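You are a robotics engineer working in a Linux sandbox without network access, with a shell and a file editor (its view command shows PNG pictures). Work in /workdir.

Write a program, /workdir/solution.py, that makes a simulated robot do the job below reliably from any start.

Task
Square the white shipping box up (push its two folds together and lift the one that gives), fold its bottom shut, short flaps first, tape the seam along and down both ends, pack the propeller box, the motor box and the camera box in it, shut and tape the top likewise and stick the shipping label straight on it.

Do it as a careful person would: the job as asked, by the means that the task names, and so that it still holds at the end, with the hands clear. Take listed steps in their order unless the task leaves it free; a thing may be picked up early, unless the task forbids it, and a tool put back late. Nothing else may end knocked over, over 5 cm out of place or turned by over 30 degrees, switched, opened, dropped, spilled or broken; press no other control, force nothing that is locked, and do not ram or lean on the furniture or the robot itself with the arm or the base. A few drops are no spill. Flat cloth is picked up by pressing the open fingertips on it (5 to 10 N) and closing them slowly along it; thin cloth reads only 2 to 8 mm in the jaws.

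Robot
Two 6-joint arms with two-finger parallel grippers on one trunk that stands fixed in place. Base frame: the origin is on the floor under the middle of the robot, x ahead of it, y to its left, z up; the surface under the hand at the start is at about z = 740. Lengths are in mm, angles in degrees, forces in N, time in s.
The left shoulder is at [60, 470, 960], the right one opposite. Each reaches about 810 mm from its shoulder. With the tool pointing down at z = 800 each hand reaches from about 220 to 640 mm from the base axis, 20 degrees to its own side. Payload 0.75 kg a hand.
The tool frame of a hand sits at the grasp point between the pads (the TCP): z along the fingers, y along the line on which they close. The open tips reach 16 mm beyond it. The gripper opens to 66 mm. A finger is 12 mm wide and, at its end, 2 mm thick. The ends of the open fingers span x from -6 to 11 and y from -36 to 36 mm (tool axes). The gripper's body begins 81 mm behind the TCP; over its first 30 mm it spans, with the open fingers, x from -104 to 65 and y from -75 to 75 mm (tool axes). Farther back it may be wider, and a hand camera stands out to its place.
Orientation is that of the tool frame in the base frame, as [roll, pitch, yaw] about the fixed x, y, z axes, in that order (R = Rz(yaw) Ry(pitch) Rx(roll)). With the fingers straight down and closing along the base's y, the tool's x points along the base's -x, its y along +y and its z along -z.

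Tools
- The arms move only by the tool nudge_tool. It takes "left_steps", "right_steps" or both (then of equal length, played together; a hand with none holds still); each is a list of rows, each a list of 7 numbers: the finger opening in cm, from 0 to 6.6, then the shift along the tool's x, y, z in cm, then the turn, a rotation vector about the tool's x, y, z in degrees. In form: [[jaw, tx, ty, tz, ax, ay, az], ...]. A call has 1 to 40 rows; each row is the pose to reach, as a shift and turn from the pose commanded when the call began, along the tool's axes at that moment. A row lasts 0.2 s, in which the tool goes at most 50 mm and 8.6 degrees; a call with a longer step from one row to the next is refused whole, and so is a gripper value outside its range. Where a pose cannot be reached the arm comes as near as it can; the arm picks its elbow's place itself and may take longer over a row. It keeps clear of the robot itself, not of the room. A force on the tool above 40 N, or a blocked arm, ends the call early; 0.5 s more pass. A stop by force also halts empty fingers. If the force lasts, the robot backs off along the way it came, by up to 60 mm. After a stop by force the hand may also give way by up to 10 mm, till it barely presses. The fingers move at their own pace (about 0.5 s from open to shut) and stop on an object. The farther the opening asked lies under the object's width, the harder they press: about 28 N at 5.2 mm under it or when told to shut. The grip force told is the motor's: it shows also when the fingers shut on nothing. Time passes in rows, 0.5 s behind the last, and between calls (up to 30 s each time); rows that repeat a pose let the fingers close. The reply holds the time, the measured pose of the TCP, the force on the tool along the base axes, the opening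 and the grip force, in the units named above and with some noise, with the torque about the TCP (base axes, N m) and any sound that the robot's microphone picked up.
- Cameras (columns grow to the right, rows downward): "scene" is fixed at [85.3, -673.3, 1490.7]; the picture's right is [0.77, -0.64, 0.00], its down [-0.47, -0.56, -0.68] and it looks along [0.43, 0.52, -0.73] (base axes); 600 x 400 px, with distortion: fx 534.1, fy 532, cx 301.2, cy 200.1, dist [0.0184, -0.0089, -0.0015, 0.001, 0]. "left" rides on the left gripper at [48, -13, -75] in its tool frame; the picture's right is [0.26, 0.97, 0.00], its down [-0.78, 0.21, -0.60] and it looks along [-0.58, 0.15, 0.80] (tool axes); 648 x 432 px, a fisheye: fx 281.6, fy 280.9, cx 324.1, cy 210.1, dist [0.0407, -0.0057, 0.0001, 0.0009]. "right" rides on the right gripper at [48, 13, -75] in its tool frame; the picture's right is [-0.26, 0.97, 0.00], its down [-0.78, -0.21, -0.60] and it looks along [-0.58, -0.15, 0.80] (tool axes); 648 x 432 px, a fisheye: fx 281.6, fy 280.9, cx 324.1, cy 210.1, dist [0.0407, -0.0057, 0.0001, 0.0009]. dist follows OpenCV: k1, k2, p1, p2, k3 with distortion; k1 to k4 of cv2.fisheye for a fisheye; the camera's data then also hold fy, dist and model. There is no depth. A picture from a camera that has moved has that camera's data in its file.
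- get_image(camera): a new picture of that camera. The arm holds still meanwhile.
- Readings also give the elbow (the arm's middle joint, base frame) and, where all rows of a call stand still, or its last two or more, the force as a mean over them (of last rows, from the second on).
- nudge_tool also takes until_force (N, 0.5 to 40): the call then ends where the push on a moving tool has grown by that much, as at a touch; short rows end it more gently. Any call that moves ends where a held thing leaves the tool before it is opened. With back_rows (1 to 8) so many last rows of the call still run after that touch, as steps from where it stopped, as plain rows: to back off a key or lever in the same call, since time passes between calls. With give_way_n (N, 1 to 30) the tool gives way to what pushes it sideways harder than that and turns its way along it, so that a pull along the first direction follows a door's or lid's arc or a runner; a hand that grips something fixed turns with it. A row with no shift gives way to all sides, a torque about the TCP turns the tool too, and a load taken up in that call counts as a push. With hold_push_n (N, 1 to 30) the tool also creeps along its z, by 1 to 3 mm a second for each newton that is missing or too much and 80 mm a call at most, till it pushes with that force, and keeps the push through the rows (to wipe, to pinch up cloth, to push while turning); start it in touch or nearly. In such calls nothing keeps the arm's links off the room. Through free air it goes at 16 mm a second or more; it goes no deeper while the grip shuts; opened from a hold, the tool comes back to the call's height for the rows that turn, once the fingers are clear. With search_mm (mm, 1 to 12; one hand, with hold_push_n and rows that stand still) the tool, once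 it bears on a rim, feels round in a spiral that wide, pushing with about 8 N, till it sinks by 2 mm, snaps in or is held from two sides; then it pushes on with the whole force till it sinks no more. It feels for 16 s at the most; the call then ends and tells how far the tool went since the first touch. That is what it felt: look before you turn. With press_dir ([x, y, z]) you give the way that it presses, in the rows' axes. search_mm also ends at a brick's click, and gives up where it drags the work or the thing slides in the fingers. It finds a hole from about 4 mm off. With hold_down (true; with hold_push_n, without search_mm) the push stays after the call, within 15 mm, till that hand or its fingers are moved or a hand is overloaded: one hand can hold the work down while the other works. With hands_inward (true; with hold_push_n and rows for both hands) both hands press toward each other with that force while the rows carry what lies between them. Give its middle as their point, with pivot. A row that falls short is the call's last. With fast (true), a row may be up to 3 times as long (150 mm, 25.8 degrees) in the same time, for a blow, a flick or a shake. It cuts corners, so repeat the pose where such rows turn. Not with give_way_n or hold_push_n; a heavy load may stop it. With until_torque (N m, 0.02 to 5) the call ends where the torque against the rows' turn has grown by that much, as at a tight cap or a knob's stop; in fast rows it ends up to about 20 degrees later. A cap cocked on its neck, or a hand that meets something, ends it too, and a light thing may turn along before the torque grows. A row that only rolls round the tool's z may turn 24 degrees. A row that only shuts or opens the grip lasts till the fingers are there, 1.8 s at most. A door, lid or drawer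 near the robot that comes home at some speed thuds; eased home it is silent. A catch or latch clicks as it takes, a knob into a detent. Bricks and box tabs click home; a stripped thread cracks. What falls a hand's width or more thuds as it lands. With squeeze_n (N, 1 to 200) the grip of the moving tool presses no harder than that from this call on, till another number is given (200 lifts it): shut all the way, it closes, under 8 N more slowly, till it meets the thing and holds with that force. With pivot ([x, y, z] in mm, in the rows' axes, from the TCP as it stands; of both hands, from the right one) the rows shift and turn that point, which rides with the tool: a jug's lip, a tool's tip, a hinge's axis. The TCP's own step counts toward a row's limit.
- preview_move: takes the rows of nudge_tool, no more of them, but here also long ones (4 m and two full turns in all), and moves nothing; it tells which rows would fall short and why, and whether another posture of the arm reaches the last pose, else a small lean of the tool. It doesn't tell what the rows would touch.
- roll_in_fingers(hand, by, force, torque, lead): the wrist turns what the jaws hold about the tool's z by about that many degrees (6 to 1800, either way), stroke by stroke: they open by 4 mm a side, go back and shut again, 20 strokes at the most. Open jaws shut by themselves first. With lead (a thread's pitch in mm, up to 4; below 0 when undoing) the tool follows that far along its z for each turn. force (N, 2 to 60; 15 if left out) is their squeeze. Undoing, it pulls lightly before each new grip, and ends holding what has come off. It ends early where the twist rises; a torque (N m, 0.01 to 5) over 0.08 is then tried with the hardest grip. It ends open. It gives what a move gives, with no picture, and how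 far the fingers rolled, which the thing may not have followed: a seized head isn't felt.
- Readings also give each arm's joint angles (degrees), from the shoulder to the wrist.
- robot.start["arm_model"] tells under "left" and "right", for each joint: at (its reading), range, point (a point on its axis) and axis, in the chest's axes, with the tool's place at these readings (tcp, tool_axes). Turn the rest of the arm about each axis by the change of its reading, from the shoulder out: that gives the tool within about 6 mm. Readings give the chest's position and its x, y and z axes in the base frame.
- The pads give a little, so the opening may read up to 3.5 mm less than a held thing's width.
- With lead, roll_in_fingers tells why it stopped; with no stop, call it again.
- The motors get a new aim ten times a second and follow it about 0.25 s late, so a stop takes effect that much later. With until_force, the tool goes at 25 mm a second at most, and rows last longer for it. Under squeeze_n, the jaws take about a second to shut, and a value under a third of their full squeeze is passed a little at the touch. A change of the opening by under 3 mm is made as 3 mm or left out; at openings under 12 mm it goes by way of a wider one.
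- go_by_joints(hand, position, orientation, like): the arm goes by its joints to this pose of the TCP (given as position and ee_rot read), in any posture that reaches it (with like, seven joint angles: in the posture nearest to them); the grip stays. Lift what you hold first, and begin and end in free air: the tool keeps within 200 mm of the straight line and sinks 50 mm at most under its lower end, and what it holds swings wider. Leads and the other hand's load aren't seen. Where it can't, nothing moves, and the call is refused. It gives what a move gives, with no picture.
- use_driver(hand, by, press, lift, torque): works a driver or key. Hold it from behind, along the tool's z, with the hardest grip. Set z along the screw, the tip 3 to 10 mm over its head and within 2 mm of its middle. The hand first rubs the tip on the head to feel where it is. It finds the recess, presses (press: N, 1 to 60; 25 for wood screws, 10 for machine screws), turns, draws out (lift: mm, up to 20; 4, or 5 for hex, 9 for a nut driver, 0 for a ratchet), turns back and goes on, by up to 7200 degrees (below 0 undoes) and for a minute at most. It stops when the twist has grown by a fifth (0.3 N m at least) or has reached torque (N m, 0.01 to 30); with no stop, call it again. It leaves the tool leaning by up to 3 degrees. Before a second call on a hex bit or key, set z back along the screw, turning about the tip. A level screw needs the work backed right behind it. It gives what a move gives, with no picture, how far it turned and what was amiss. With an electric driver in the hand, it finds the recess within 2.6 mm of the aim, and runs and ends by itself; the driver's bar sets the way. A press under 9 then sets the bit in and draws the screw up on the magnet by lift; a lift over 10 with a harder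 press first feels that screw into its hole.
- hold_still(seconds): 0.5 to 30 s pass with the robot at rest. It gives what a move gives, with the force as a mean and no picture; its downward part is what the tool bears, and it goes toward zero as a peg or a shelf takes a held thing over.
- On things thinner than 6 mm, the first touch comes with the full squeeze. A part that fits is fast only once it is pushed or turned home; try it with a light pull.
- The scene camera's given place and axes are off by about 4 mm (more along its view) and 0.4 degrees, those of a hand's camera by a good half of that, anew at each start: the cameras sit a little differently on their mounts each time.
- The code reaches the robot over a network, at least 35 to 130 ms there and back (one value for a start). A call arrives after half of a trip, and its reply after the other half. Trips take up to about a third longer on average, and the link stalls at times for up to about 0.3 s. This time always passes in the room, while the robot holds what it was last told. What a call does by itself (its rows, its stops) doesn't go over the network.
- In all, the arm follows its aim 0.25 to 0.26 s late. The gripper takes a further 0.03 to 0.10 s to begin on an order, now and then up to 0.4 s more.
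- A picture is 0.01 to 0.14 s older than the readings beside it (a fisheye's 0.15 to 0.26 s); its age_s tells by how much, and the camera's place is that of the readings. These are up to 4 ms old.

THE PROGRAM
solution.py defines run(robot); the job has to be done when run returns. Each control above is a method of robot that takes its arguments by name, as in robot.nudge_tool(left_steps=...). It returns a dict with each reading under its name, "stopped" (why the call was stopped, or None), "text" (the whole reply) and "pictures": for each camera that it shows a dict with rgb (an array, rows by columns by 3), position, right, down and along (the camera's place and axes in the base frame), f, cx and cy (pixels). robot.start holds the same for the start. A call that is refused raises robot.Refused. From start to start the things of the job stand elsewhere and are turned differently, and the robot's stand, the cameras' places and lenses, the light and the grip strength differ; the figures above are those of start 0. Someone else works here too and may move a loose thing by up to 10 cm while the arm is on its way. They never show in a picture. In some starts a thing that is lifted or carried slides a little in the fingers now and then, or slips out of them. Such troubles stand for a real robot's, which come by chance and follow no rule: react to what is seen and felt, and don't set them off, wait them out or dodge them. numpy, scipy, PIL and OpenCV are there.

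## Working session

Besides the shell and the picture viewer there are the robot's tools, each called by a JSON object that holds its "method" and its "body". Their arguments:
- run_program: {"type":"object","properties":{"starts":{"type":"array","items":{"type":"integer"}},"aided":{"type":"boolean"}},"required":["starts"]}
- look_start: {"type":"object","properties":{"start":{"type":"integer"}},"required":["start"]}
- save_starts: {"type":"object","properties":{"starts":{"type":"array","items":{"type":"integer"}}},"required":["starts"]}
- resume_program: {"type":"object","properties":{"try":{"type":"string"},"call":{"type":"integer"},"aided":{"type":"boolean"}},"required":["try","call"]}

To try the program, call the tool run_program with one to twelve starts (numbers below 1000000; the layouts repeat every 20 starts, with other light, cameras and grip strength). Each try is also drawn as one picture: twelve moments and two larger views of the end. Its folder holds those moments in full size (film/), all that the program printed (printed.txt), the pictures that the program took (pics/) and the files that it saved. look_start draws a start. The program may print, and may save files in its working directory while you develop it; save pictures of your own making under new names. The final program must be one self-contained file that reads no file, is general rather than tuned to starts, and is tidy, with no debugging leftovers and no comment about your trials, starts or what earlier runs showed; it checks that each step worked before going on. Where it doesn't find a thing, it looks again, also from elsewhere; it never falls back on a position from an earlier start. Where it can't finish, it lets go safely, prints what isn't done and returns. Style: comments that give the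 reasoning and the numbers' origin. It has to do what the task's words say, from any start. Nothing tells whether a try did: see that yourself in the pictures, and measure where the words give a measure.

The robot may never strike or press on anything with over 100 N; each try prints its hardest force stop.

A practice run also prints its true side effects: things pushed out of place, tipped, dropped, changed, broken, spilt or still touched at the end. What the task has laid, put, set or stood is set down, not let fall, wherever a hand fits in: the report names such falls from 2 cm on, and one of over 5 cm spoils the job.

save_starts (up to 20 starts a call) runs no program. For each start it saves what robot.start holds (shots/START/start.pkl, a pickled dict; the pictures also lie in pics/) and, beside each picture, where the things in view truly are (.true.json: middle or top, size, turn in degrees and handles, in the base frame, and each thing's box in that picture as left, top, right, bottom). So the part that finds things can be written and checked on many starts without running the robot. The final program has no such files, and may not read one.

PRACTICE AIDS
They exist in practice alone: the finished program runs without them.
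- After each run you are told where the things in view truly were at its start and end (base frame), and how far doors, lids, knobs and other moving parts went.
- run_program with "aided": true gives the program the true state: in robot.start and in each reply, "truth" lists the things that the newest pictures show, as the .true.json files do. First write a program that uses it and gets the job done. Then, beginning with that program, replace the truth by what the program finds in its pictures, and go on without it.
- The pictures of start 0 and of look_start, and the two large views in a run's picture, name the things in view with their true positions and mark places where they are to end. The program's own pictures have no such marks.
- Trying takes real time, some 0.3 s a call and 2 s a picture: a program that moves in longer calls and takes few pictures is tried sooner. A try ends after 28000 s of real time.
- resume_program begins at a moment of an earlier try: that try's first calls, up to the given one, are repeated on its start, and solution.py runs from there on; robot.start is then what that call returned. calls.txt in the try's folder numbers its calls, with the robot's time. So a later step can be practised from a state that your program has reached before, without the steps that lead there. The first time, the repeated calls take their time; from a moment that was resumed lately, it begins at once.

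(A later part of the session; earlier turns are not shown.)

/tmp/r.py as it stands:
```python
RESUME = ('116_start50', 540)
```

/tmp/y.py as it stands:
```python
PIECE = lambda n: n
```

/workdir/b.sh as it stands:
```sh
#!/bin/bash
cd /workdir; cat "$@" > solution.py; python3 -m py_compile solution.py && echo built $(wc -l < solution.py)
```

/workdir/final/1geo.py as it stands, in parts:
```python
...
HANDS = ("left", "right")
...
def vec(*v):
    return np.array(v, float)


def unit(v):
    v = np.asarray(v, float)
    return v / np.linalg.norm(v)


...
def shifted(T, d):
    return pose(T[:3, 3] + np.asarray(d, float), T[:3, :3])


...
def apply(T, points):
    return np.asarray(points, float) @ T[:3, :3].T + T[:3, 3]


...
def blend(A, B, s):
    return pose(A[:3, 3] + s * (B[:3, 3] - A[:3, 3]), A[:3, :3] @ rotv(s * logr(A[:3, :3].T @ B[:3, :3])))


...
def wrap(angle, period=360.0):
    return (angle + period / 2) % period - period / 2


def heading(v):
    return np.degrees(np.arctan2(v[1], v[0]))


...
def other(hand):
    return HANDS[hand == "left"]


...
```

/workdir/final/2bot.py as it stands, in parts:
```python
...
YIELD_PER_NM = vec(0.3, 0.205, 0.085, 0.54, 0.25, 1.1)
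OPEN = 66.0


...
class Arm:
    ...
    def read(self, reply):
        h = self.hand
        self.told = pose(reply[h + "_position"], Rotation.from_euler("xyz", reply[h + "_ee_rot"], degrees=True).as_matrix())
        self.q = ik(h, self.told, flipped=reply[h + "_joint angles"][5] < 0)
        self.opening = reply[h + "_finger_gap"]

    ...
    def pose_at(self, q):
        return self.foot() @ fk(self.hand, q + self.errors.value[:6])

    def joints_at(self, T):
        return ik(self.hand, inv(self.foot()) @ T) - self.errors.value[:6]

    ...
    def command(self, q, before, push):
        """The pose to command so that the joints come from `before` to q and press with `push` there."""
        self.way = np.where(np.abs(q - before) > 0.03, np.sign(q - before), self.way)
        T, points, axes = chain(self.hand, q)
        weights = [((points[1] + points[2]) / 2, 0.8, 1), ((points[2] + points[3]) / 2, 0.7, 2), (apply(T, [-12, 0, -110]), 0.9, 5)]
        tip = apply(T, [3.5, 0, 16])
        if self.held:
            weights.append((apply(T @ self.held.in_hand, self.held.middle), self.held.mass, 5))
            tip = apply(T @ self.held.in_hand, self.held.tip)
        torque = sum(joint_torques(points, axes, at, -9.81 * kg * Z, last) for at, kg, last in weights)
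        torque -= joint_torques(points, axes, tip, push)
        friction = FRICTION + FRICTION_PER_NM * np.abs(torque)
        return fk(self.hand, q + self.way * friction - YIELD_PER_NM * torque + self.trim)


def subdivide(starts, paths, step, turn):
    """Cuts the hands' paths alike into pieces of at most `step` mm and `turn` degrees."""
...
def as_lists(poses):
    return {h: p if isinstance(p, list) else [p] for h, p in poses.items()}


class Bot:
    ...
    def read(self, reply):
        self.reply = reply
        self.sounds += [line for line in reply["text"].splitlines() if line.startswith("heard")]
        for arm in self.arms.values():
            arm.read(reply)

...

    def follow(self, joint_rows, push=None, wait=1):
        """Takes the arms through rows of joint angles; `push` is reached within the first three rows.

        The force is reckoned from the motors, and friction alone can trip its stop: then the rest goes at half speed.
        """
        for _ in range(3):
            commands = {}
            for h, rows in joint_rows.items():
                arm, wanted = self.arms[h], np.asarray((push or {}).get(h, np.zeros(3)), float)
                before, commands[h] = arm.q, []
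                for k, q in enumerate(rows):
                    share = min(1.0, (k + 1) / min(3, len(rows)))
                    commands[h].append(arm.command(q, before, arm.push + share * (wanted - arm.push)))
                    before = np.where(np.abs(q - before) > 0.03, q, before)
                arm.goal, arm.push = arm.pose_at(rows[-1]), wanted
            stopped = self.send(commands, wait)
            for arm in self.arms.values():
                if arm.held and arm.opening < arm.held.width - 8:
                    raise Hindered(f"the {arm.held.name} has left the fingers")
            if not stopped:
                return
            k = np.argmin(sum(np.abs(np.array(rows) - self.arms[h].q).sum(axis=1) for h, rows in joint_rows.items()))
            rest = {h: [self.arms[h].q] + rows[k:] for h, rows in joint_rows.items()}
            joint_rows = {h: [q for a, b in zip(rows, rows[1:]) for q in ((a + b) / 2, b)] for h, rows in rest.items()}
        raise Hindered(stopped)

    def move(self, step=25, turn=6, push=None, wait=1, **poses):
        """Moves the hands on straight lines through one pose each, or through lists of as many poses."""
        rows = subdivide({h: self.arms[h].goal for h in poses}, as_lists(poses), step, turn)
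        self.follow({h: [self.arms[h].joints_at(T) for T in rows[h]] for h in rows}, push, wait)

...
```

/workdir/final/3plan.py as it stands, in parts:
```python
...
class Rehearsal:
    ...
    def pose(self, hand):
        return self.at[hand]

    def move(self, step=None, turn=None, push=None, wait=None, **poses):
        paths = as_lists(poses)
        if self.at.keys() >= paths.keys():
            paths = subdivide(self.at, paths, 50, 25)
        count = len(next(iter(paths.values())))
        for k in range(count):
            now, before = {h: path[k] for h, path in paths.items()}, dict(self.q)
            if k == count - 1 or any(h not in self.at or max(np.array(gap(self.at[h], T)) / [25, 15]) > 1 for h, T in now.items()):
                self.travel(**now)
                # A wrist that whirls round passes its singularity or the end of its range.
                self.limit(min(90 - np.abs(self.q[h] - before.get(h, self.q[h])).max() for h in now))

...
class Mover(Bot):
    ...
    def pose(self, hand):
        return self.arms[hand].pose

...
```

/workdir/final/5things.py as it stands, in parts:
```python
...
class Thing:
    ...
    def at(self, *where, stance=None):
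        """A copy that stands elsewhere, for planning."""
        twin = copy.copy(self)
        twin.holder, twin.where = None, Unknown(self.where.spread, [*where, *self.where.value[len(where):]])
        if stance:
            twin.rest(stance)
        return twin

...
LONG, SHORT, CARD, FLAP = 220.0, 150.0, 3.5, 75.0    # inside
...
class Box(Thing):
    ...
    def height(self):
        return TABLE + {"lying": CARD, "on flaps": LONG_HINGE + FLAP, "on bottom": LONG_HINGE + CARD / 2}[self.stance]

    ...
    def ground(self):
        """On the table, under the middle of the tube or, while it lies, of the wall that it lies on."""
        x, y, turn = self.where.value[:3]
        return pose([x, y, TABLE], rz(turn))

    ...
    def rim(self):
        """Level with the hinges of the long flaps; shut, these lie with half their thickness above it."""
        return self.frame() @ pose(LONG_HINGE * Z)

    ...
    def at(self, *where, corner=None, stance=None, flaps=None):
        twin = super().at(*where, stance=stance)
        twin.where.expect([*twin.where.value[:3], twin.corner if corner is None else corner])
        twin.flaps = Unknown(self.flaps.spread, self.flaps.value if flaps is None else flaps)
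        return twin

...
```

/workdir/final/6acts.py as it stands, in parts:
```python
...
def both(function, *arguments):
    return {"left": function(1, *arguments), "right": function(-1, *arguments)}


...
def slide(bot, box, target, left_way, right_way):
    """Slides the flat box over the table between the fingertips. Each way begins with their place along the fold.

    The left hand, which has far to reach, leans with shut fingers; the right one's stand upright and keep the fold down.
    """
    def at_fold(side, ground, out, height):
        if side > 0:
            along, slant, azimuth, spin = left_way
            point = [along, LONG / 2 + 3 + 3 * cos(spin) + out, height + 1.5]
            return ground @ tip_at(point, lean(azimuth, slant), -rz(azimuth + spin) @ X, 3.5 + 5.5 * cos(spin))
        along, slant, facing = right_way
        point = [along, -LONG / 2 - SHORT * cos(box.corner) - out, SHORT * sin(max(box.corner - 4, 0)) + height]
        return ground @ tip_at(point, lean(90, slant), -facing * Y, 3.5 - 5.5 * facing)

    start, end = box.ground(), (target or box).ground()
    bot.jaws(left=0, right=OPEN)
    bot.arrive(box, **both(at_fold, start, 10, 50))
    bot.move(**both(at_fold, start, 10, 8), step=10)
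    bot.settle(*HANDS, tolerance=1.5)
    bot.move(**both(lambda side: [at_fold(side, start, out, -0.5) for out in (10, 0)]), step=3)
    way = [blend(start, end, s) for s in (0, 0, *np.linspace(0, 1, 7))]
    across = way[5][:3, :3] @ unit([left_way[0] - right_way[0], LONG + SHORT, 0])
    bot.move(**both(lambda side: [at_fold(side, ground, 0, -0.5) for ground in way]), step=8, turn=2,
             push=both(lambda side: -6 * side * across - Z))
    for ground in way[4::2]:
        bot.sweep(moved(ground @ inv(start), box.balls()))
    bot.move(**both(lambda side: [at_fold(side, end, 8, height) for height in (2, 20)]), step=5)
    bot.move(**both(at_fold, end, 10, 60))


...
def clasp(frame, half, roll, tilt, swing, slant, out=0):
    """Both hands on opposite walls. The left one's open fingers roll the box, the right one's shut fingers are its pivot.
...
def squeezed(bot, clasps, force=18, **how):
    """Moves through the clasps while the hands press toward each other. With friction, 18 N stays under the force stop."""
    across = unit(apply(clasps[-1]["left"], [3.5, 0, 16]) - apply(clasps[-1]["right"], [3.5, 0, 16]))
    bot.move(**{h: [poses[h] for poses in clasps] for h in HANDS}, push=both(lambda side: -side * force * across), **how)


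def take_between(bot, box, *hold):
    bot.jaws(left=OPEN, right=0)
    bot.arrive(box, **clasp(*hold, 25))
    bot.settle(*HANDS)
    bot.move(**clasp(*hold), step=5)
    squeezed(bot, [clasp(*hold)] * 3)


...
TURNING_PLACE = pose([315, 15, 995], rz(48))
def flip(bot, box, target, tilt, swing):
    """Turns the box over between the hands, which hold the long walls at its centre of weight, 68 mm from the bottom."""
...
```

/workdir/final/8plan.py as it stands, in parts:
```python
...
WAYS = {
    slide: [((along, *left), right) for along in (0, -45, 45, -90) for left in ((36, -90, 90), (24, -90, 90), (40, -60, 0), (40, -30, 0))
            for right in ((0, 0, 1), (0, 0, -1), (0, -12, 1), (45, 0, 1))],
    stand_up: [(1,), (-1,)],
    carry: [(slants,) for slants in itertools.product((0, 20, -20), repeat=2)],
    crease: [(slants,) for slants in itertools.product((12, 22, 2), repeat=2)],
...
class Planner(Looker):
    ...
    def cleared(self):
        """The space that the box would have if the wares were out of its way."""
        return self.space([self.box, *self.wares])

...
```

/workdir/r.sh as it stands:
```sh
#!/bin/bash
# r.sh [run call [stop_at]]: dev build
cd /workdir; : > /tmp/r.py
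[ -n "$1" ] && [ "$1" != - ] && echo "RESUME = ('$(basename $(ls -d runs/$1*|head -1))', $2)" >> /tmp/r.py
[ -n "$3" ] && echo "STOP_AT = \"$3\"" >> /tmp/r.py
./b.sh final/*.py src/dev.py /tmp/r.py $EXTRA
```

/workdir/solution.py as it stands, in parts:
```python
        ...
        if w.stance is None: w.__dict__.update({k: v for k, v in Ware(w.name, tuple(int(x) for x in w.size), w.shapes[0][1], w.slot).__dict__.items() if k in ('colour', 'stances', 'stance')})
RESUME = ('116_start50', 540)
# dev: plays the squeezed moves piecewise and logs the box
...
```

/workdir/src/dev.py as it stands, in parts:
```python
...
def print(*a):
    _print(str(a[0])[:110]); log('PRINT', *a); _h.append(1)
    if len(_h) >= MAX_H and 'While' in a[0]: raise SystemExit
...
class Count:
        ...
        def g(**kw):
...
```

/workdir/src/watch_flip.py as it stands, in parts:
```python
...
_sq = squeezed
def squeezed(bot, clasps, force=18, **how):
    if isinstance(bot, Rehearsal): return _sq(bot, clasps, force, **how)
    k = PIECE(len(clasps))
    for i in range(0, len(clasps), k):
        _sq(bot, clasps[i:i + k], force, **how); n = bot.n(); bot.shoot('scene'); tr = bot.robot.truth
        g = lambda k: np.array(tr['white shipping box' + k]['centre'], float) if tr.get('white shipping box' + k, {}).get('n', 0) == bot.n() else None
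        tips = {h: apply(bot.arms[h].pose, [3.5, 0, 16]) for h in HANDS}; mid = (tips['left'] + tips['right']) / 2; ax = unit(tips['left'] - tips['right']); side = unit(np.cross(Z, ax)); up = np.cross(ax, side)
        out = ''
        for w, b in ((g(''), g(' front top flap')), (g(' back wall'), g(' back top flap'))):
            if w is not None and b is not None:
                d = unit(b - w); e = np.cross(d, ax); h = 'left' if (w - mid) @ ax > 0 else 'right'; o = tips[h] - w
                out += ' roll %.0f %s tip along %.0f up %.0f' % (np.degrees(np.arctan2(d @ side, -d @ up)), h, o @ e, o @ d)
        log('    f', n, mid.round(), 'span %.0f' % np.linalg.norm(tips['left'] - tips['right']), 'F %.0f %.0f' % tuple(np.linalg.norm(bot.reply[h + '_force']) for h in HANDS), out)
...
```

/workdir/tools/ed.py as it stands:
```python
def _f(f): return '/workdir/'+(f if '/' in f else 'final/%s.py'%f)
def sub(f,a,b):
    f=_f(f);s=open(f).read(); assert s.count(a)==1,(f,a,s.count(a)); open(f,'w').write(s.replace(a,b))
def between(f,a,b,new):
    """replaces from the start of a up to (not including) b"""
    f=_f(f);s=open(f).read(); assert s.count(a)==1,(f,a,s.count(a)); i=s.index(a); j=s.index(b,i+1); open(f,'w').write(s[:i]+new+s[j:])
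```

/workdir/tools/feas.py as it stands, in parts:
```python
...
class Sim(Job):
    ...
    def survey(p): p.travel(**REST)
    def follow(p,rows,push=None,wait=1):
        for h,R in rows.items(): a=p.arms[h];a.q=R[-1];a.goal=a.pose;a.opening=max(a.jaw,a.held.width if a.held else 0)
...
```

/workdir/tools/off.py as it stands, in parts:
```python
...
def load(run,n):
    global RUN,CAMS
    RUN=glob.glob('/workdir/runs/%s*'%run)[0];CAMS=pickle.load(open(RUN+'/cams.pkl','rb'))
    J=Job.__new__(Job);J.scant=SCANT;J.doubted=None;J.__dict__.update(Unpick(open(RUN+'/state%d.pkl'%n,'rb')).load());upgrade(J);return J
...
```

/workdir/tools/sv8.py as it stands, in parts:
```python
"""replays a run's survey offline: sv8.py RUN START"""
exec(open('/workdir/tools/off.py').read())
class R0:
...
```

```bash
cd /workdir; grep -n "hold\|PRINT\|STOP" runs/116_start50/out.txt | cut -c1-170 | head -20; cat > /tmp/t2.py <<'E'
import sys
exec(open('/workdir/tools/off.py').read())
J=load('116_start50',540)
box=J.box; target=box.at(333,-45,75,stance='on bottom',flaps=0)
np.set_printoptions(precision=0,suppress=True,linewidth=200)
class B(Rehearsal):
    def move(s,step=25,turn=6,push=None,wait=None,**poses):
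        rows=subdivide(s.at,as_lists(poses),step,turn)
        print('move',len(rows['left']))
        for k in range(len(rows['left'])):
            s.at={h:rows[h][k] for h in rows}
            if len(rows['left'])>12 and len(rows['left'])!=30: print('  ',*[s.arms[h].joints_at(s.at[h]) for h in HANDS], s.at['left'][2,3].round())
flip(B(J.arms,J.cleared(),-999),box,target,50,-30)
E
python3 /tmp/t2.py 2>&1 | tail -50
```

```text
4:PRINT While trying to lay the tape gun ready: the tape gun has been moved.
9:   126 hold tape gun  [ 415.4 -567.8  768.3] 10.9 met 0.10 | off [-3.6 -2.8 -0.7] yaw 10.0 tilt 0 moved [0. 0. 0.] [0. 0. 0.]
11:   128 hold tape gun  [ 406.7 -568.4  829.3] 11.0 met 0.66 | off [-7.3 -4.4  4.3] yaw 11.0 tilt 23 moved [-2.3  0.   5.4] [  0.  -26.5   0. ]
12:   130 hold tape gun  [ 418.3 -696.7  841. ] 10.1 met 0.42 | off [-10.7  -4.7  19. ] yaw 10.0 tilt 18 moved [0. 0. 0.] [0. 0. 0.]
39:  call 420 STOP stopped in row 3 (left hand): the held thing left the tool; the commanded pose is now the measured o []
62:PRINT While trying to bend the long top flaps out: no room to flare the shipping box.
69:PRINT While trying to bend the long top flaps out: no room to flare the shipping box.
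76:PRINT While trying to bend the long top flaps out: no room to flare the shipping box.
83:PRINT While trying to bend the long top flaps out: no room to flare the shipping box.
90:PRINT While trying to bend the long top flaps out: no room to flare the shipping box.
97:PRINT While trying to bend the long top flaps out: no room to flare the shipping box.
move 5
move 3
move 21
   [-40.  55.  47. -35.  85. -77.] [ 74.  15. 123. -74.  37. 114.] 869.0
   [-40.  54.  47. -35.  86. -78.] [ 74.  14. 123. -74.  38. 113.] 876.0
   [-39.  54.  47. -36.  86. -77.] [ 74.  13. 123. -73.  39. 113.] 883.0
   [-39.  53.  47. -37.  87. -77.] [ 75.  12. 123. -73.  40. 113.] 890.0
   [-39.  53.  48. -37.  88. -77.] [ 75.  11. 123. -73.  41. 112.] 897.0
   [-38.  52.  48. -39.  88. -77.] [ 76.  11. 122. -73.  42. 112.] 904.0
   [-38.  51.  49. -41.  89. -76.] [ 77.  10. 122. -72.  43. 111.] 911.0
   [-37.  50.  50. -42.  89. -76.] [ 77.  10. 122. -72.  44. 111.] 917.0
   [-37.  50.  52. -44.  90. -75.] [ 78.   9. 121. -72.  45. 110.] 924.0
   [-36.  49.  53. -46.  90. -74.] [ 78.   9. 120. -72.  46. 110.] 930.0
   [-35.  48.  54. -49.  91. -73.] [ 79.   9. 120. -71.  47. 109.] 937.0
   [-35.  47.  56. -51.  92. -72.] [ 80.   8. 119. -71.  48. 108.] 943.0
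   [-34.  47.  58. -54.  93. -70.] [ 81.   8. 118. -71.  49. 108.] 950.0
   [-33.  46.  60. -57.  94. -69.] [ 81.   8. 117. -71.  51. 107.] 956.0
   [-32.  46.  62. -60.  95. -67.] [ 82.   8. 116. -70.  52. 107.] 962.0
   [-31.  45.  65. -64.  96. -66.] [ 83.   8. 114. -70.  53. 106.] 968.0
   [-31.  45.  67. -67.  98. -64.] [ 84.   8. 113. -70.  54. 106.] 974.0
   [-30.  44.  69. -69.  99. -63.] [ 85.   8. 112. -70.  55. 105.] 978.0
   [-30.  44.  71. -72. 101. -61.] [ 85.   9. 111. -70.  56. 105.] 983.0
   [-30.  44.  73. -75. 102. -60.] [ 86.   9. 110. -70.  57. 105.] 987.0
   [-29.  44.  75. -77. 104. -59.] [ 86.   9. 109. -70.  58. 104.] 992.0
move 30
move 18
   [-29.  43.  74. -78. 104. 120.] [ 86.   9. 109. -70.  58. 104.] 998.0
   [-29.  42.  77. -76. 101. 121.] [ 85.   8. 112. -71.  55. 105.] 992.0
   [-30.  41.  79. -75.  98. 122.] [ 84.   7. 114. -72.  52. 105.] 986.0
   [-30.  39.  81. -74.  95. 123.] [ 83.   6. 117. -74.  49. 106.] 980.0
   [-30.  38.  83. -73.  92. 123.] [ 82.   5. 120. -76.  46. 106.] 974.0
   [-31.  37.  85. -72.  88. 123.] [ 80.   4. 122. -78.  42. 107.] 965.0
   [-31.  35.  87. -72.  84. 124.] [ 78.   3. 125. -81.  38. 108.] 957.0
   [-32.  34.  89. -71.  80. 124.] [ 76.   3. 127. -84.  35. 110.] 948.0
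   [-33.  34.  91. -70.  77. 124.] [ 74.   3. 129. -88.  32. 111.] 940.0
   [-33.  33.  92. -70.  74. 124.] [ 72.   3. 130. -92.  29. 114.] 931.0
   [-34.  33.  94. -70.  70. 123.] [ 70.   3. 132. -96.  26. 117.] 922.0
   [-35.  32.  95. -69.  68. 123.] [  69.    4.  133. -101.   24.  120.] 914.0
   [-36.  32.  96. -69.  65. 123.] [  67.    4.  134. -106.   22.  124.] 905.0
   [-37.  32.  97. -69.  62. 123.] [  66.    5.  135. -112.   20.  128.] 896.0
   [-37.  33.  97. -69.  59. 123.] [  64.    7.  135. -121.   19.  135.] 883.0
   [-38.  34.  98. -70.  56. 123.] [  62.    9.  136. -130.   18.  142.] 869.0
   [-39.  35.  99. -71.  54. 124.] [  61.   11.  136. -136.   18.  147.] 856.0
   [-39.  36.  99. -71.  53. 125.] [  60.   13.  136. -142.   18.  152.] 842.0
move 7
move 4
move 5
```

```bash
cd /workdir; cat > src/scan_flip2.py <<'E'
# dev: goes through the phases of the flip again and again within one hold
_flip = flip
def flip(bot, box, target, tilt, swing):
    if isinstance(bot, Rehearsal): return _flip(bot, box, target, tilt, swing)
    half, start, end = SHORT / 2 + CARD, box.rim() @ pose(-64 * Z), target.ground() @ pose(68 * Z)
    def way(frame, roll, tilt, shares):
        frames = [shifted(blend(frame, TURNING_PLACE, s * s), (s - s * s) * (TURNING_PLACE - frame)[2, 3] * Z) for s in shares]
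        return [clasp(T, half, roll, tilt * (1 - s * s), swing + (-30 - swing) * s, 45 + 15 * s) for T, s in zip(frames, shares)]
    take_between(bot, box, start, half, 0, tilt, swing, 45)
    squeezed(bot, way(start, 0, tilt, np.linspace(0.1, 1, 7)), step=10, turn=4)
    squeezed(bot, [clasp(TURNING_PLACE, half, -roll, 0, -30, 60) for roll in range(6, 181, 6)])
    for k in range(5):
        squeezed(bot, way(end, -180, -35, np.linspace(1, 0.12, 7)), step=15, turn=4)
        squeezed(bot, way(end, -180, -35, np.linspace(0.12, 1, 7)), step=15, turn=4)
    raise SystemExit
WAYS[flip] = WAYS[_flip]
E
EXTRA="src/watch_flip.py src/scan_flip2.py /tmp/y.py" ./r.sh 116_start50 540
```

```text
built 2592
```

{"method": "resume_program", "body": {"try": "116_start50", "call": 540, "aided": true}}

```text
start 50: the program ran to its end; ended at 1057 s after 44 calls; force stops 2, the hardest at 49 N; side effects: none; picture: runs/126_start50/film.png
truly, at the start (base frame, mm): white shipping box middle [383.0, -180.0, 742.0], turned -90.0 degrees; propeller box middle [393.0, 55.0, 755.0], turned -88.0 degrees; white shipping box inside top [338.0, -180.0, 818.0], turned -90.0 degrees; motor box middle [300.0, 5.0, 760.0], turned -86.0 degrees; camera box middle [284.0, 125.0, 757.0], turned -41.0 degrees; shipping label middle [515.0, 85.0, 815.0], turned -90.0 degrees; white shipping box back top flap middle [472.0, -330.0, 751.0], turned to 0.0 degrees (shut 90.0, open 0.0); white shipping box back wall middle [383.0, -330.0, 751.0], turned to 178.0 degrees (shut 90.0, open 0.0); white shipping box front top flap middle [472.0, -180.0, 742.0], turned to 0.0 degrees (shut 90.0, open 0.0); white shipping box left top flap middle [468.0, -145.0, 748.0],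 turned to 0.0 degrees (shut 90.0, open 0.0); white shipping box left wall middle [383.0, -145.0, 748.0], turned to 2.0 degrees (shut 90.0, open 0.0); white shipping box back bottom flap middle [294.0, -330.0, 751.0], turned to 0.0 degrees (shut 90.0, open 0.0); label feeder middle [541.0, 85.0, 777.0], turned -90.0 degrees; white shipping box front bottom flap middle [294.0, -180.0, 742.0], turned to 0.0 degrees (shut 90.0, open 0.0); white shipping box left bottom flap middle [298.0, -145.0, 748.0], turned to 0.0 degrees (shut 90.0, open 0.0); blue tape gun middle [419.0, -566.0, 769.0], turned 10.0 degrees
truly, at the end (base frame, mm): white shipping box middle [409.0, -192.0, 792.0], turned 140.0 degrees; propeller box middle [307.0, 283.0, 755.0], turned 1.0 degrees; motor box middle [432.0, 283.0, 760.0], turned 1.0 degrees; camera box middle [514.0, 244.0, 757.0], turned 45.0 degrees; shipping label middle [515.0, 85.0, 815.0], turned -90.0 degrees; white shipping box right top flap middle [371.0, -59.0, 877.0], turned to 0.7 degrees (shut 90.0, open 0.0); white shipping box back top flap middle [503.0, -71.0, 881.0], turned to 0.9 degrees (shut 90.0, open 0.0); white shipping box right wall middle [371.0, -59.0, 792.0], turned to 87.4 degrees (shut 90.0, open 0.0); white shipping box front top flap middle [410.0, -191.0, 881.0], turned to 1.0 degrees (shut 90.0, open 0.0); label feeder middle [541.0, 85.0, 777.0], turned -90.0 degrees; white shipping box back wall middle [503.0, -70.0, 793.0], turned to 92.6 degrees (shut 90.0, open 0.0); white shipping box back bottom flap middle [479.0, -99.0, 742.0], turned to 90.0 degrees (shut 90.0, open 0.0); white shipping box front bottom flap middle [434.0, -163.0, 742.0], turned to 90.1 degrees (shut 90.0, open 0.0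); white shipping box left top flap middle [542.0, -203.0, 877.0], turned to -0.3 degrees (shut 90.0, open 0.0); white shipping box left bottom flap middle [512.0, -179.0, 746.0], turned to 89.8 degrees (shut 90.0, open 0.0); white shipping box left wall middle [542.0, -203.0, 792.0], turned to 87.4 degrees (shut 90.0, open 0.0)
truly, parts that move: white shipping box back top flap turns from 90 (shut) to 0 (open) degrees: 0 at the start, 0 to 5.2 on the way, 0.9 at the end; white shipping box back wall turns from 90 (shut) to 0 (open) degrees: 178 at the start, 92.6 to 178 on the way, 92.6 at the end; white shipping box front top flap turns from 90 (shut) to 0 (open) degrees: 0 at the start, 0 to 1.5 on the way, 1 at the end; white shipping box left top flap turns from 90 (shut) to 0 (open) degrees: 0 at the start, -0.3 to 0 on the way, -0.3 at the end; white shipping box left wall turns from 90 (shut) to 0 (open) degrees: 2 at the start, 2 to 87.4 on the way, 87.4 at the end; white shipping box back bottom flap turns from 90 (shut) to 0 (open) degrees: 0 at the start, 0 to 90.3 on the way, 90 at the end; white shipping box front bottom flap turns from 90 (shut) to 0 (open) degrees: 0 at the start, 0 to 90.3 on the way, 90.1 at the end; white shipping box left bottom flap turns from 90 (shut) to 0 (open) degrees: 0 at the start, 0 to 91.5 on the way, 89.8 at the end
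```

```bash
cd /workdir; cat runs/126*/out.txt | cut -c1-150
```

```text
STEP 540 turn the box over t=0 cpu=0
  540 flip shippi room 16 (50, -30) [333.  -45.   75.   87.6]
    f 553 [356. -47. 851.] span 167 F 27 19  roll -0 right tip along 2 up 16 roll 0 left tip along -4 up 16
    f 555 [314.  12. 993.] span 162 F 21 24  roll -6 right tip along 2 up 16 roll -7 left tip along -5 up 13
    f 557 [313.  14. 994.] span 162 F 25 19  roll 174 right tip along 3 up 6 roll 174 left tip along -6 up 11
    f 559 [334. -43. 832.] span 165 F 16 24  roll -151 right tip along -38 up 15 roll -151 left tip along -52 up 18
    f 561 [314.  12. 994.] span 162 F 20 27  roll 110 right tip along -34 up 22 roll 110 left tip along -41 up 32
    f 563 [332. -44. 832.] span 165 F 18 22  roll 131 right tip along 55 up 24 roll 131 left tip along 52 up 23
    f 565 [315.  12. 993.] span 162 F 21 28  roll -179 right tip along 52 up 46 roll -179 left tip along 54 up 44
  call 567 STOP stopped in row 19 (right hand): the force on the tool passed its limit at 40 N (the readings are fro []
    f 570 [335. -43. 837.] span 164 F 25 37  roll 180 right tip along 32 up 46 roll -180 left tip along 18 up 45
    f 572 [316.  11. 994.] span 162 F 22 28  roll -180 right tip along 29 up 46 roll -179 left tip along 32 up 43
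  call 574 STOP stopped in row 19 (right hand): the force on the tool passed its limit at 49 N (the readings are fro []
    f 577 [333. -43. 830.] span 165 F 20 24  roll -154 right tip along -28 up 9 roll -154 left tip along -37 up 7
    f 579 [315.  13. 993.] span 161 F 21 28  roll 102 right tip along -22 up 17 roll 102 left tip along -30 up 28
    f 581 [325. -47. 837.] span 142 F 5 10  roll -180 right tip along 114 up 45 roll -180 left tip along 179 up 43
    f 583 [309.   7. 997.] span 134 F 14 10  roll -180 right tip along 202 up 205 roll -180 left tip along 201 up 202
    heard 581:thud
END 584 t=1056 cpu=17
```

```bash
cd /workdir; grep -n "follow(\|\.push" final/*.py tools/feas.py src/dev.py | grep -v "^final/2bot"; python3 - <<'E'
exec(open('/workdir/tools/ed.py').read())
sub('2bot','''    def follow(self, joint_rows, push=None, wait=1):
        """Takes the arms through rows of joint angles; `push` is reached within the first three rows.

        The force is reckoned from the motors, and friction alone can trip its stop: then the rest goes at half speed.
        """
        for _ in range(3):
            commands = {}
            for h, rows in joint_rows.items():
                arm, wanted = self.arms[h], np.asarray((push or {}).get(h, np.zeros(3)), float)
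                before, commands[h] = arm.q, []
                for k, q in enumerate(rows):
                    share = min(1.0, (k + 1) / min(3, len(rows)))
''','''    def follow(self, joint_rows, push=None, squeeze=0, wait=1):
        """Takes the arms through rows of joint angles. Within three rows they take up a push, and a squeeze toward each other.

        The force is reckoned from the motors, and friction alone can trip its stop: then the rest goes at half speed.
        """
        for _ in range(3):
            commands = {}
            tips = {h: [apply(self.arms[h].pose_at(q), FINGERTIP) for q in rows] for h, rows in joint_rows.items() if squeeze}
            for h, rows in joint_rows.items():
                arm = self.arms[h]
                before, commands[h] = arm.q, []
                for k, q in enumerate(rows):
                    wanted = (push or {}).get(h, np.zeros(3)) + (squeeze and squeeze * unit(tips[other(h)][k] - tips[h][k]))
                    share = min(1.0, (k + 1) / min(3, len(rows)))
''')
sub('2bot','''    def move(self, step=25, turn=6, push=None, wait=1, **poses):''','''    def move(self, step=25, turn=6, push=None, squeeze=0, wait=1, **poses):''')
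sub('2bot','''for h in rows}, push, wait)''','''for h in rows}, push, squeeze, wait)''')
sub('2bot','''        tip = apply(T, [3.5, 0, 16])''','''        tip = apply(T, FINGERTIP)''')
sub('2bot','''OPEN = 66.0
''','''OPEN, FINGERTIP = 66.0, vec(3.5, 0, 16)
''')
sub('3plan','def move(self, step=None, turn=None, push=None, wait=None, **poses):','def move(self, step=None, turn=None, push=None, squeeze=None, wait=None, **poses):')
sub('6acts','''    across = unit(apply(clasps[-1]["left"], [3.5, 0, 16]) - apply(clasps[-1]["right"], [3.5, 0, 16]))
    bot.move(**{h: [poses[h] for poses in clasps] for h in HANDS}, push=both(lambda side: -side * force * across), **how)''','''    bot.move(**{h: [poses[h] for poses in clasps] for h in HANDS}, squeeze=force, **how)''')
sub('6acts','''    across = way[5][:3, :3] @ unit([left_way[0] - right_way[0], LONG + SHORT, 0])
    bot.move(**both(lambda side: [at_fold(side, ground, 0, -0.5) for ground in way]), step=8, turn=2,
             push=both(lambda side: -6 * side * across - Z))
''','''    bot.move(**both(lambda side: [at_fold(side, ground, 0, -0.5) for ground in way]), step=8, turn=2, push=both(lambda side: -Z), squeeze=6)
''')
E
sed -i 's/def follow(p,rows,push=None,wait=1)/def follow(p,rows,push=None,squeeze=0,wait=1)/' tools/feas.py; grep -n "follow(" final/3plan.py; EXTRA="src/watch_flip.py src/scan_flip2.py /tmp/y.py" ./r.sh 116_start50 540
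```

```text
final/3plan.py:289:            self.follow({h: rows[1:] + [goals[h]]})
tools/feas.py:19:    def follow(p,rows,push=None,wait=1):
289:            self.follow({h: rows[1:] + [goals[h]]})
built 2591
```

{"method": "resume_program", "body": {"try": "116_start50", "call": 540, "aided": true}}

```text
start 50: the program ran to its end; ended at 1048 s after 38 calls; force stops 0; side effects: parcel is still touched; parcel back is still touched; picture: runs/127_start50/film.png
truly, at the start (base frame, mm): white shipping box middle [383.0, -180.0, 742.0], turned -90.0 degrees; propeller box middle [393.0, 55.0, 755.0], turned -88.0 degrees; white shipping box inside top [338.0, -180.0, 818.0], turned -90.0 degrees; motor box middle [300.0, 5.0, 760.0], turned -86.0 degrees; camera box middle [284.0, 125.0, 757.0], turned -41.0 degrees; shipping label middle [515.0, 85.0, 815.0], turned -90.0 degrees; white shipping box back top flap middle [472.0, -330.0, 751.0], turned to 0.0 degrees (shut 90.0, open 0.0); white shipping box back wall middle [383.0, -330.0, 751.0], turned to 178.0 degrees (shut 90.0, open 0.0); white shipping box front top flap middle [472.0, -180.0, 742.0], turned to 0.0 degrees (shut 90.0, open 0.0); white shipping box left top flap middle [468.0, -145.0, 748.0], turned to 0.0 degrees (shut 90.0, open 0.0); white shipping box left wall middle [383.0, -145.0, 748.0], turned to 2.0 degrees (shut 90.0, open 0.0); white shipping box back bottom flap middle [294.0, -330.0, 751.0], turned to 0.0 degrees (shut 90.0, open 0.0); label feeder middle [541.0, 85.0, 777.0], turned -90.0 degrees; white shipping box front bottom flap middle [294.0, -180.0, 742.0], turned to 0.0 degrees (shut 90.0, open 0.0); white shipping box left bottom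 flap middle [298.0, -145.0, 748.0], turned to 0.0 degrees (shut 90.0, open 0.0); blue tape gun middle [419.0, -566.0, 769.0], turned 10.0 degrees
truly, at the end (base frame, mm): white shipping box middle [265.0, -42.0, 978.0], turned 148.0 degrees; propeller box middle [307.0, 283.0, 755.0], turned 1.0 degrees; motor box middle [432.0, 283.0, 760.0], turned 1.0 degrees; camera box middle [514.0, 244.0, 757.0], turned 45.0 degrees; shipping label middle [515.0, 85.0, 815.0], turned -90.0 degrees; white shipping box back wall middle [367.0, 73.0, 967.0], turned to 92.6 degrees (shut 90.0, open 0.0); white shipping box front bottom flap middle [328.0, -47.0, 968.0], turned to 90.1 degrees (shut 90.0, open 0.0); white shipping box front top flap middle [201.0, 17.0, 993.0], turned to 0.7 degrees (shut 90.0, open 0.0); white shipping box back bottom flap middle [378.0, 11.0, 959.0], turned to 89.9 degrees (shut 90.0, open 0.0); white shipping box back top flap middle [301.0, 132.0, 982.0], turned to 0.3 degrees (shut 90.0, open 0.0); white shipping box left wall middle [333.0, 5.0, 1082.0], turned to 87.4 degrees (shut 90.0, open 0.0); white shipping box right bottom flap middle [340.0, -7.0, 891.0], turned to 89.8 degrees (shut 90.0, open 0.0); white shipping box left top flap middle [271.0, 61.0, 1097.0], turned to 0.0 degrees (shut 90.0, open 0.0); white shipping box right wall middle [299.0, 26.0, 862.0], turned to 87.4 degrees (shut 90.0, open 0.0); white shipping box right top flap middle [237.0, 82.0, 877.0], turned to 1.2 degrees (shut 90.0, open 0.0); label feeder middle [541.0, 85.0, 777.0], turned -90.0 degrees
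truly, parts that move: white shipping box back top flap turns from 90 (shut) to 0 (open) degrees: 0 at the start, 0 to 0.3 on the way, 0.3 at the end; white shipping box back wall turns from 90 (shut) to 0 (open) degrees: 178 at the start, 92.6 to 178 on the way, 92.6 at the end; white shipping box front top flap turns from 90 (shut) to 0 (open) degrees: 0 at the start, 0 to 0.8 on the way, 0.7 at the end; white shipping box left top flap turns from 90 (shut) to 0 (open) degrees: 0 at the start, 0 to 0 on the way, 0 at the end; white shipping box left wall turns from 90 (shut) to 0 (open) degrees: 2 at the start, 2 to 87.4 on the way, 87.4 at the end; white shipping box back bottom flap turns from 90 (shut) to 0 (open) degrees: 0 at the start, 0 to 90.3 on the way, 89.9 at the end; white shipping box front bottom flap turns from 90 (shut) to 0 (open) degrees: 0 at the start, 0 to 90.3 on the way, 90.1 at the end; white shipping box left bottom flap turns from 90 (shut) to 0 (open) degrees: 0 at the start, 0 to 91.5 on the way, 91.5 at the end
```

```bash
cd /workdir; cat runs/127*/out.txt | cut -c1-150
```

```text
STEP 540 turn the box over t=0 cpu=0
  540 flip shippi room 16 (50, -30) [333.  -45.   75.   87.6]
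    f 553 [356. -47. 851.] span 167 F 20 21  roll 0 right tip along 2 up 15 roll 0 left tip along -2 up 16
    f 555 [314.  11. 991.] span 162 F 24 25  roll -6 right tip along 3 up 15 roll -6 left tip along -4 up 13
    f 557 [313.  14. 992.] span 162 F 23 18  roll 174 right tip along 6 up 5 roll 174 left tip along -5 up 9
    f 559 [332. -43. 828.] span 165 F 15 23  roll -179 right tip along 8 up 5 roll -179 left tip along 2 up 10
    f 561 [314.  11. 993.] span 162 F 17 25  roll -179 right tip along 6 up 5 roll -178 left tip along 1 up 9
    f 563 [331. -44. 829.] span 165 F 15 21  roll -173 right tip along 9 up 5 roll -172 left tip along 1 up 9
    f 565 [312.  11. 993.] span 162 F 16 26  roll -128 right tip along 2 up 7 roll -127 left tip along -2 up 9
    f 567 [335. -42. 830.] span 165 F 17 22  roll -122 right tip along -27 up -8 roll -122 left tip along -36 up -9
    f 569 [314.  11. 992.] span 162 F 17 26  roll 101 right tip along -18 up -3 roll 101 left tip along -27 up -0
    f 571 [333. -44. 828.] span 165 F 17 20  roll 163 right tip along -16 up -4 roll 163 left tip along -25 up -2
    f 573 [315.  11. 994.] span 162 F 16 23  roll 100 right tip along -16 up -1 roll 100 left tip along -26 up 1
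    f 575 [332. -44. 828.] span 165 F 16 19  roll 163 right tip along -15 up -2 roll 163 left tip along -24 up -2
    f 577 [314.  12. 992.] span 162 F 17 26  roll 100 right tip along -15 up 1 roll 100 left tip along -23 up 5
END 578 t=1048 cpu=15
```

```bash
cd /workdir; python3 - <<'E'
s=open('src/watch_flip.py').read()
s=s.replace("_sq(bot, clasps[i:i + k], force, **how);","_sq(bot, [dict(c, right=shifted(c['right'], BIAS * unit(np.cross(Z, c['left'][:3, 3] - c['right'][:3, 3])))) for c in clasps[i:i + k]], FORCE if force else 0, **{**how, **HOW});")
s=s.replace("out += ' roll %.0f %s tip along %.0f up %.0f' % (np.degrees(np.arctan2(d @ side, -d @ up)), h, o @ e, o @ d)","out += ' roll %.0f %s %.0f %.0f' % (np.degrees(np.arctan2(d @ side, -d @ up)), h[0], o @ e, o @ d)\n        if g('') is not None and g(' back wall') is not None:\n            nb = unit(g(' back wall') - g('')); out += ' | box yaw %.1f, left fingers %.1f, line %.1f' % (heading(nb), wrap(heading(bot.arms['left'].pose[:3, 1]) + 90 - 60, 180) + 60, heading(ax))\n        out += ' lag ' + ' '.join('%.0f' % ((bot.arms[h].pose - bot.arms[h].goal)[:3, 3] @ side) for h in HANDS)")
s+="BIAS, FORCE, HOW = 0, 18, {}\n"
open('src/watch_flip.py','w').write(s)
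E
sed -i 's/for k in range(5):/for k in range(3):/' src/scan_flip2.py; echo 'PIECE = lambda n: 30 if n == 30 else 1 if n == 7 else n' > /tmp/y.py; EXTRA="src/watch_flip.py src/scan_flip2.py /tmp/y.py" ./r.sh 116_start50 540
```

```text
built 2595
```

{"method": "resume_program", "body": {"try": "116_start50", "call": 540, "aided": true}}

```text
start 50: the program ran to its end; ended at 1071 s after 114 calls; force stops 0; side effects: parcel is still touched; parcel back is still touched; picture: runs/128_start50/film.png
truly, at the start (base frame, mm): white shipping box middle [383.0, -180.0, 742.0], turned -90.0 degrees; propeller box middle [393.0, 55.0, 755.0], turned -88.0 degrees; white shipping box inside top [338.0, -180.0, 818.0], turned -90.0 degrees; motor box middle [300.0, 5.0, 760.0], turned -86.0 degrees; camera box middle [284.0, 125.0, 757.0], turned -41.0 degrees; shipping label middle [515.0, 85.0, 815.0], turned -90.0 degrees; white shipping box back top flap middle [472.0, -330.0, 751.0], turned to 0.0 degrees (shut 90.0, open 0.0); white shipping box back wall middle [383.0, -330.0, 751.0], turned to 178.0 degrees (shut 90.0, open 0.0); white shipping box front top flap middle [472.0, -180.0, 742.0], turned to 0.0 degrees (shut 90.0, open 0.0); white shipping box left top flap middle [468.0, -145.0, 748.0], turned to 0.0 degrees (shut 90.0, open 0.0); white shipping box left wall middle [383.0, -145.0, 748.0], turned to 2.0 degrees (shut 90.0, open 0.0); white shipping box back bottom flap middle [294.0, -330.0, 751.0], turned to 0.0 degrees (shut 90.0, open 0.0); label feeder middle [541.0, 85.0, 777.0], turned -90.0 degrees; white shipping box front bottom flap middle [294.0, -180.0, 742.0], turned to 0.0 degrees (shut 90.0, open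 0.0); white shipping box left bottom flap middle [298.0, -145.0, 748.0], turned to 0.0 degrees (shut 90.0, open 0.0); blue tape gun middle [419.0, -566.0, 769.0], turned 10.0 degrees
truly, at the end (base frame, mm): white shipping box middle [268.0, -43.0, 985.0], turned 138.0 degrees; propeller box middle [307.0, 283.0, 755.0], turned 1.0 degrees; motor box middle [432.0, 283.0, 760.0], turned 1.0 degrees; camera box middle [514.0, 244.0, 757.0], turned 45.0 degrees; shipping label middle [515.0, 85.0, 815.0], turned -90.0 degrees; white shipping box back wall middle [366.0, 75.0, 986.0], turned to 92.6 degrees (shut 90.0, open 0.0); white shipping box front top flap middle [270.0, -45.0, 1074.0], turned to 0.4 degrees (shut 90.0, open 0.0); white shipping box back top flap middle [367.0, 74.0, 1075.0], turned to 0.3 degrees (shut 90.0, open 0.0); white shipping box back bottom flap middle [340.0, 48.0, 935.0], turned to 89.8 degrees (shut 90.0, open 0.0); white shipping box front bottom flap middle [293.0, -14.0, 935.0], turned to 90.1 degrees (shut 90.0, open 0.0); white shipping box left bottom flap middle [370.0, -34.0, 938.0], turned to 91.4 degrees (shut 90.0, open 0.0); white shipping box right wall middle [234.0, 90.0, 988.0], turned to 87.4 degrees (shut 90.0, open 0.0); white shipping box left wall middle [401.0, -58.0, 983.0], turned to 87.4 degrees (shut 90.0, open 0.0); white shipping box right top flap middle [234.0, 89.0, 1073.0], turned to -0.0 degrees (shut 90.0, open 0.0); white shipping box left top flap middle [402.0, -60.0, 1068.0], turned to 0.0 degrees (shut 90.0, open 0.0); label feeder middle [541.0, 85.0, 777.0], turned -90.0 degrees
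truly, parts that move: white shipping box back top flap turns from 90 (shut) to 0 (open) degrees: 0 at the start, 0 to 0.3 on the way, 0.3 at the end; white shipping box back wall turns from 90 (shut) to 0 (open) degrees: 178 at the start, 92.6 to 178 on the way, 92.6 at the end; white shipping box front top flap turns from 90 (shut) to 0 (open) degrees: 0 at the start, 0 to 0.8 on the way, 0.4 at the end; white shipping box left top flap turns from 90 (shut) to 0 (open) degrees: 0 at the start, 0 to 0 on the way, 0 at the end; white shipping box left wall turns from 90 (shut) to 0 (open) degrees: 2 at the start, 2 to 87.4 on the way, 87.4 at the end; white shipping box back bottom flap turns from 90 (shut) to 0 (open) degrees: 0 at the start, 0 to 90.3 on the way, 89.8 at the end; white shipping box front bottom flap turns from 90 (shut) to 0 (open) degrees: 0 at the start, 0 to 90.3 on the way, 90.1 at the end; white shipping box left bottom flap turns from 90 (shut) to 0 (open) degrees: 0 at the start, 0 to 91.5 on the way, 91.4 at the end
```

```bash
cd /workdir; cat runs/128*/out.txt | cut -c6-150 | sed 's/span //; s/box yaw//; s/left fingers//'
```

```text
540 turn the box over t=0 cpu=0
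 flip shippi room 16 (50, -30) [333.  -45.   75.   87.6]
 553 [357. -47. 851.] 167 F 19 13  roll 0 r 2 17 roll 0 l -2 14 |  45.5,  47.6, line 46.9 lag -1 -0
 555 [356. -46. 863.] 167 F 18 15  roll -0 r 1 18 roll 0 l -5 14 |  45.3,  47.5, line 47.6 lag -0 -1
 557 [352. -45. 885.] 167 F 26 18  roll -2 r 2 18 roll -2 l -4 12 |  45.3,  47.4, line 47.5 lag -0 -0
 559 [348. -39. 906.] 166 F 26 18  roll -3 r 1 18 roll -3 l -7 13 |  45.3,  47.5, line 48.5 lag 1 -1
 561 [341. -31. 926.] 166 F 22 18  roll -4 r 1 18 roll -4 l -7 14 |  45.3,  47.2, line 48.2 lag 1 -1
 563 [335. -19. 950.] 164 F 25 17  roll -5 r 2 17 roll -5 l -5 14 |  45.8,  47.8, line 48.3 lag 1 -1
 565 [325.  -5. 972.] 163 F 25 26  roll -6 r 2 17 roll -6 l -4 15 |  45.5,  47.8, line 48.1 lag -1 -1
 567 [314.  11. 994.] 162 F 23 26  roll -5 r 2 18 roll -6 l -4 15 |  46.3,  48.2, line 48.5 lag -1 -2
 569 [313.  14. 994.] 162 F 21 21  roll 174 r 5 7 roll 174 l -5 12 |  50.8,  48.1, line 47.4 lag 0 2
 571 [313.  14. 995.] 162 F 18 23  roll 175 r 4 7 roll 174 l -5 11 |  50.8,  48.1, line 47.4 lag -0 1
 573 [318.  -2. 966.] 163 F 22 9  roll 175 r 5 7 roll 175 l -5 12 |  58.1,  55.5, line 54.6 lag 0 2
 575 [322. -16. 938.] 164 F 21 5  roll 174 r 7 8 roll 174 l -2 11 |  64.3,  61.6, line 61.0 lag 1 2
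 577 [326. -26. 911.] 164 F 18 12  roll 175 r 7 7 roll 176 l -2 11 |  69.4,  66.5, line 66.2 lag 1 2
 579 [329. -33. 883.] 165 F 19 12  roll 177 r 7 7 roll 177 l -5 11 |  73.3,  70.7, line 68.9 lag -1 3
 581 [330. -40. 855.] 165 F 16 13  roll 179 r 7 7 roll 179 l -3 12 |  75.7,  72.8, line 72.0 lag 0 3
 583 [331. -44. 828.] 165 F 15 23  roll 180 r 8 8 roll -180 l -2 12 |  77.6,  74.8, line 73.9 lag 1 3
 585 [332. -44. 829.] 165 F 19 15  roll 179 r 8 7 roll 179 l 1 12 |  77.6,  74.9, line 74.9 lag 1 1
 587 [330. -41. 856.] 165 F 16 16  roll 179 r 7 8 roll 178 l 1 11 |  75.7,  73.2, line 73.6 lag 3 1
 589 [328. -37. 882.] 164 F 17 18  roll 178 r 7 7 roll 177 l 1 10 |  73.3,  70.9, line 71.1 lag 3 0
 591 [327. -29. 909.] 164 F 20 18  roll 177 r 6 7 roll 177 l -0 10 |  69.1,  66.5, line 66.7 lag -0 -1
 593 [323. -18. 938.] 163 F 18 18  roll 176 r 6 7 roll 175 l -2 11 |  64.3,  61.4, line 61.4 lag -0 0
 595 [319.  -5. 965.] 163 F 19 26  roll 176 r 5 7 roll 176 l -2 10 |  58.1,  55.4, line 55.3 lag -1 -1
 597 [313.  12. 994.] 162 F 17 25  roll 176 r 4 7 roll 176 l -2 10 |  50.3,  47.9, line 48.0 lag -1 -0
 599 [313.  13. 994.] 162 F 23 16  roll 176 r 5 7 roll 176 l -2 9 |  50.5,  47.8, line 47.7 lag -0 1
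 601 [319.  -2. 966.] 163 F 22 8  roll 176 r 6 7 roll 176 l -2 10 |  58.3,  55.2, line 55.2 lag 0 1
 603 [324. -15. 938.] 164 F 21 6  roll 176 r 6 7 roll 176 l -1 10 |  64.6,  61.9, line 61.8 lag 0 -1
 605 [328. -27. 911.] 164 F 19 12  roll 177 r 6 7 roll 177 l -3 11 |  69.4,  66.8, line 66.0 lag -1 0
 607 [330. -36. 884.] 165 F 19 13  roll 179 r 7 8 roll 179 l -2 11 |  73.4,  70.7, line 69.9 lag -1 0
 609 [331. -41. 856.] 165 F 17 13  roll -180 r 7 7 roll -180 l -2 11 |  76.1,  73.4, line 72.4 lag -0 1
 611 [332. -43. 830.] 165 F 16 17  roll -179 r 8 7 roll -179 l -1 12 |  77.6,  74.7, line 74.1 lag -0 1
 613 [332. -45. 829.] 165 F 22 15  roll -178 r 8 7 roll -178 l -1 11 |  77.6,  75.0, line 74.5 lag 1 1
 615 [331. -40. 855.] 165 F 17 13  roll -180 r 8 7 roll -180 l -2 11 |  76.1,  73.2, line 72.4 lag -0 2
 617 [327. -36. 884.] 164 F 14 17  roll 180 r 7 7 roll 180 l -2 11 |  73.0,  70.1, line 69.6 lag 1 3
 619 [325. -29. 910.] 164 F 19 18  roll 179 r 7 8 roll 179 l -3 11 |  69.3,  66.5, line 65.9 lag 0 2
 621 [322. -17. 938.] 163 F 19 19  roll 178 r 6 7 roll 178 l -2 10 |  64.3,  61.5, line 61.2 lag 0 1
 623 [319.  -5. 967.] 163 F 18 25  roll 178 r 5 7 roll 178 l -2 10 |  57.8,  55.4, line 55.3 lag -1 -1
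 625 [314.  13. 993.] 162 F 18 27  roll 178 r 5 7 roll 178 l -2 10 |  50.8,  48.1, line 48.3 lag -0 -1
 627 [314.  13. 994.] 162 F 20 19  roll 178 r 5 7 roll 178 l -2 10 |  50.8,  48.1, line 48.3 lag -0 -1
 629 [319.  -2. 966.] 162 F 22 8  roll 178 r 6 7 roll 178 l -2 10 |  58.3,  55.3, line 55.4 lag 0 0
 631 [324. -15. 938.] 164 F 21 5  roll 178 r 6 7 roll 178 l -2 10 |  64.3,  61.6, line 61.2 lag -1 0
 633 [327. -25. 911.] 164 F 20 12  roll 180 r 7 7 roll 180 l -4 11 |  69.4,  66.8, line 65.5 lag -1 2
 635 [330. -33. 883.] 165 F 19 13  roll -179 r 7 6 roll -179 l -4 11 |  73.3,  70.9, line 69.1 lag -1 3
 637 [331. -40. 856.] 165 F 15 12  roll -178 r 8 7 roll -177 l -3 12 |  76.1,  73.2, line 72.0 lag -0 3
 639 [332. -42. 829.] 165 F 17 18  roll -176 r 8 6 roll -176 l -5 12 |  77.6,  74.6, line 72.5 lag -2 4
 641 [332. -43. 829.] 165 F 18 16  roll -177 r 8 7 roll -176 l -5 12 |  77.6,  74.7, line 72.9 lag -1 4
 643 [331. -41. 855.] 165 F 18 14  roll -177 r 8 7 roll -177 l -4 10 |  76.4,  73.6, line 72.0 lag -1 2
 645 [328. -37. 883.] 165 F 16 16  roll -178 r 7 7 roll -178 l -2 11 |  73.0,  70.4, line 69.7 lag 0 2
 647 [326. -29. 911.] 164 F 19 17  roll -178 r 7 6 roll -178 l -1 12 |  69.3,  66.4, line 66.3 lag -0 0
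 649 [323. -17. 939.] 164 F 19 18  roll -179 r 6 7 roll -179 l -1 10 |  64.1,  61.5, line 61.6 lag 0 -0
 651 [319.  -4. 965.] 163 F 19 27  roll -179 r 5 7 roll -178 l -2 10 |  58.3,  55.5, line 55.5 lag -0 -0
 653 [313.  13. 994.] 162 F 18 26  roll -178 r 4 7 roll -179 l -2 10 |  50.3,  48.1, line 48.1 lag 0 0
54 t=1071 cpu=16
```

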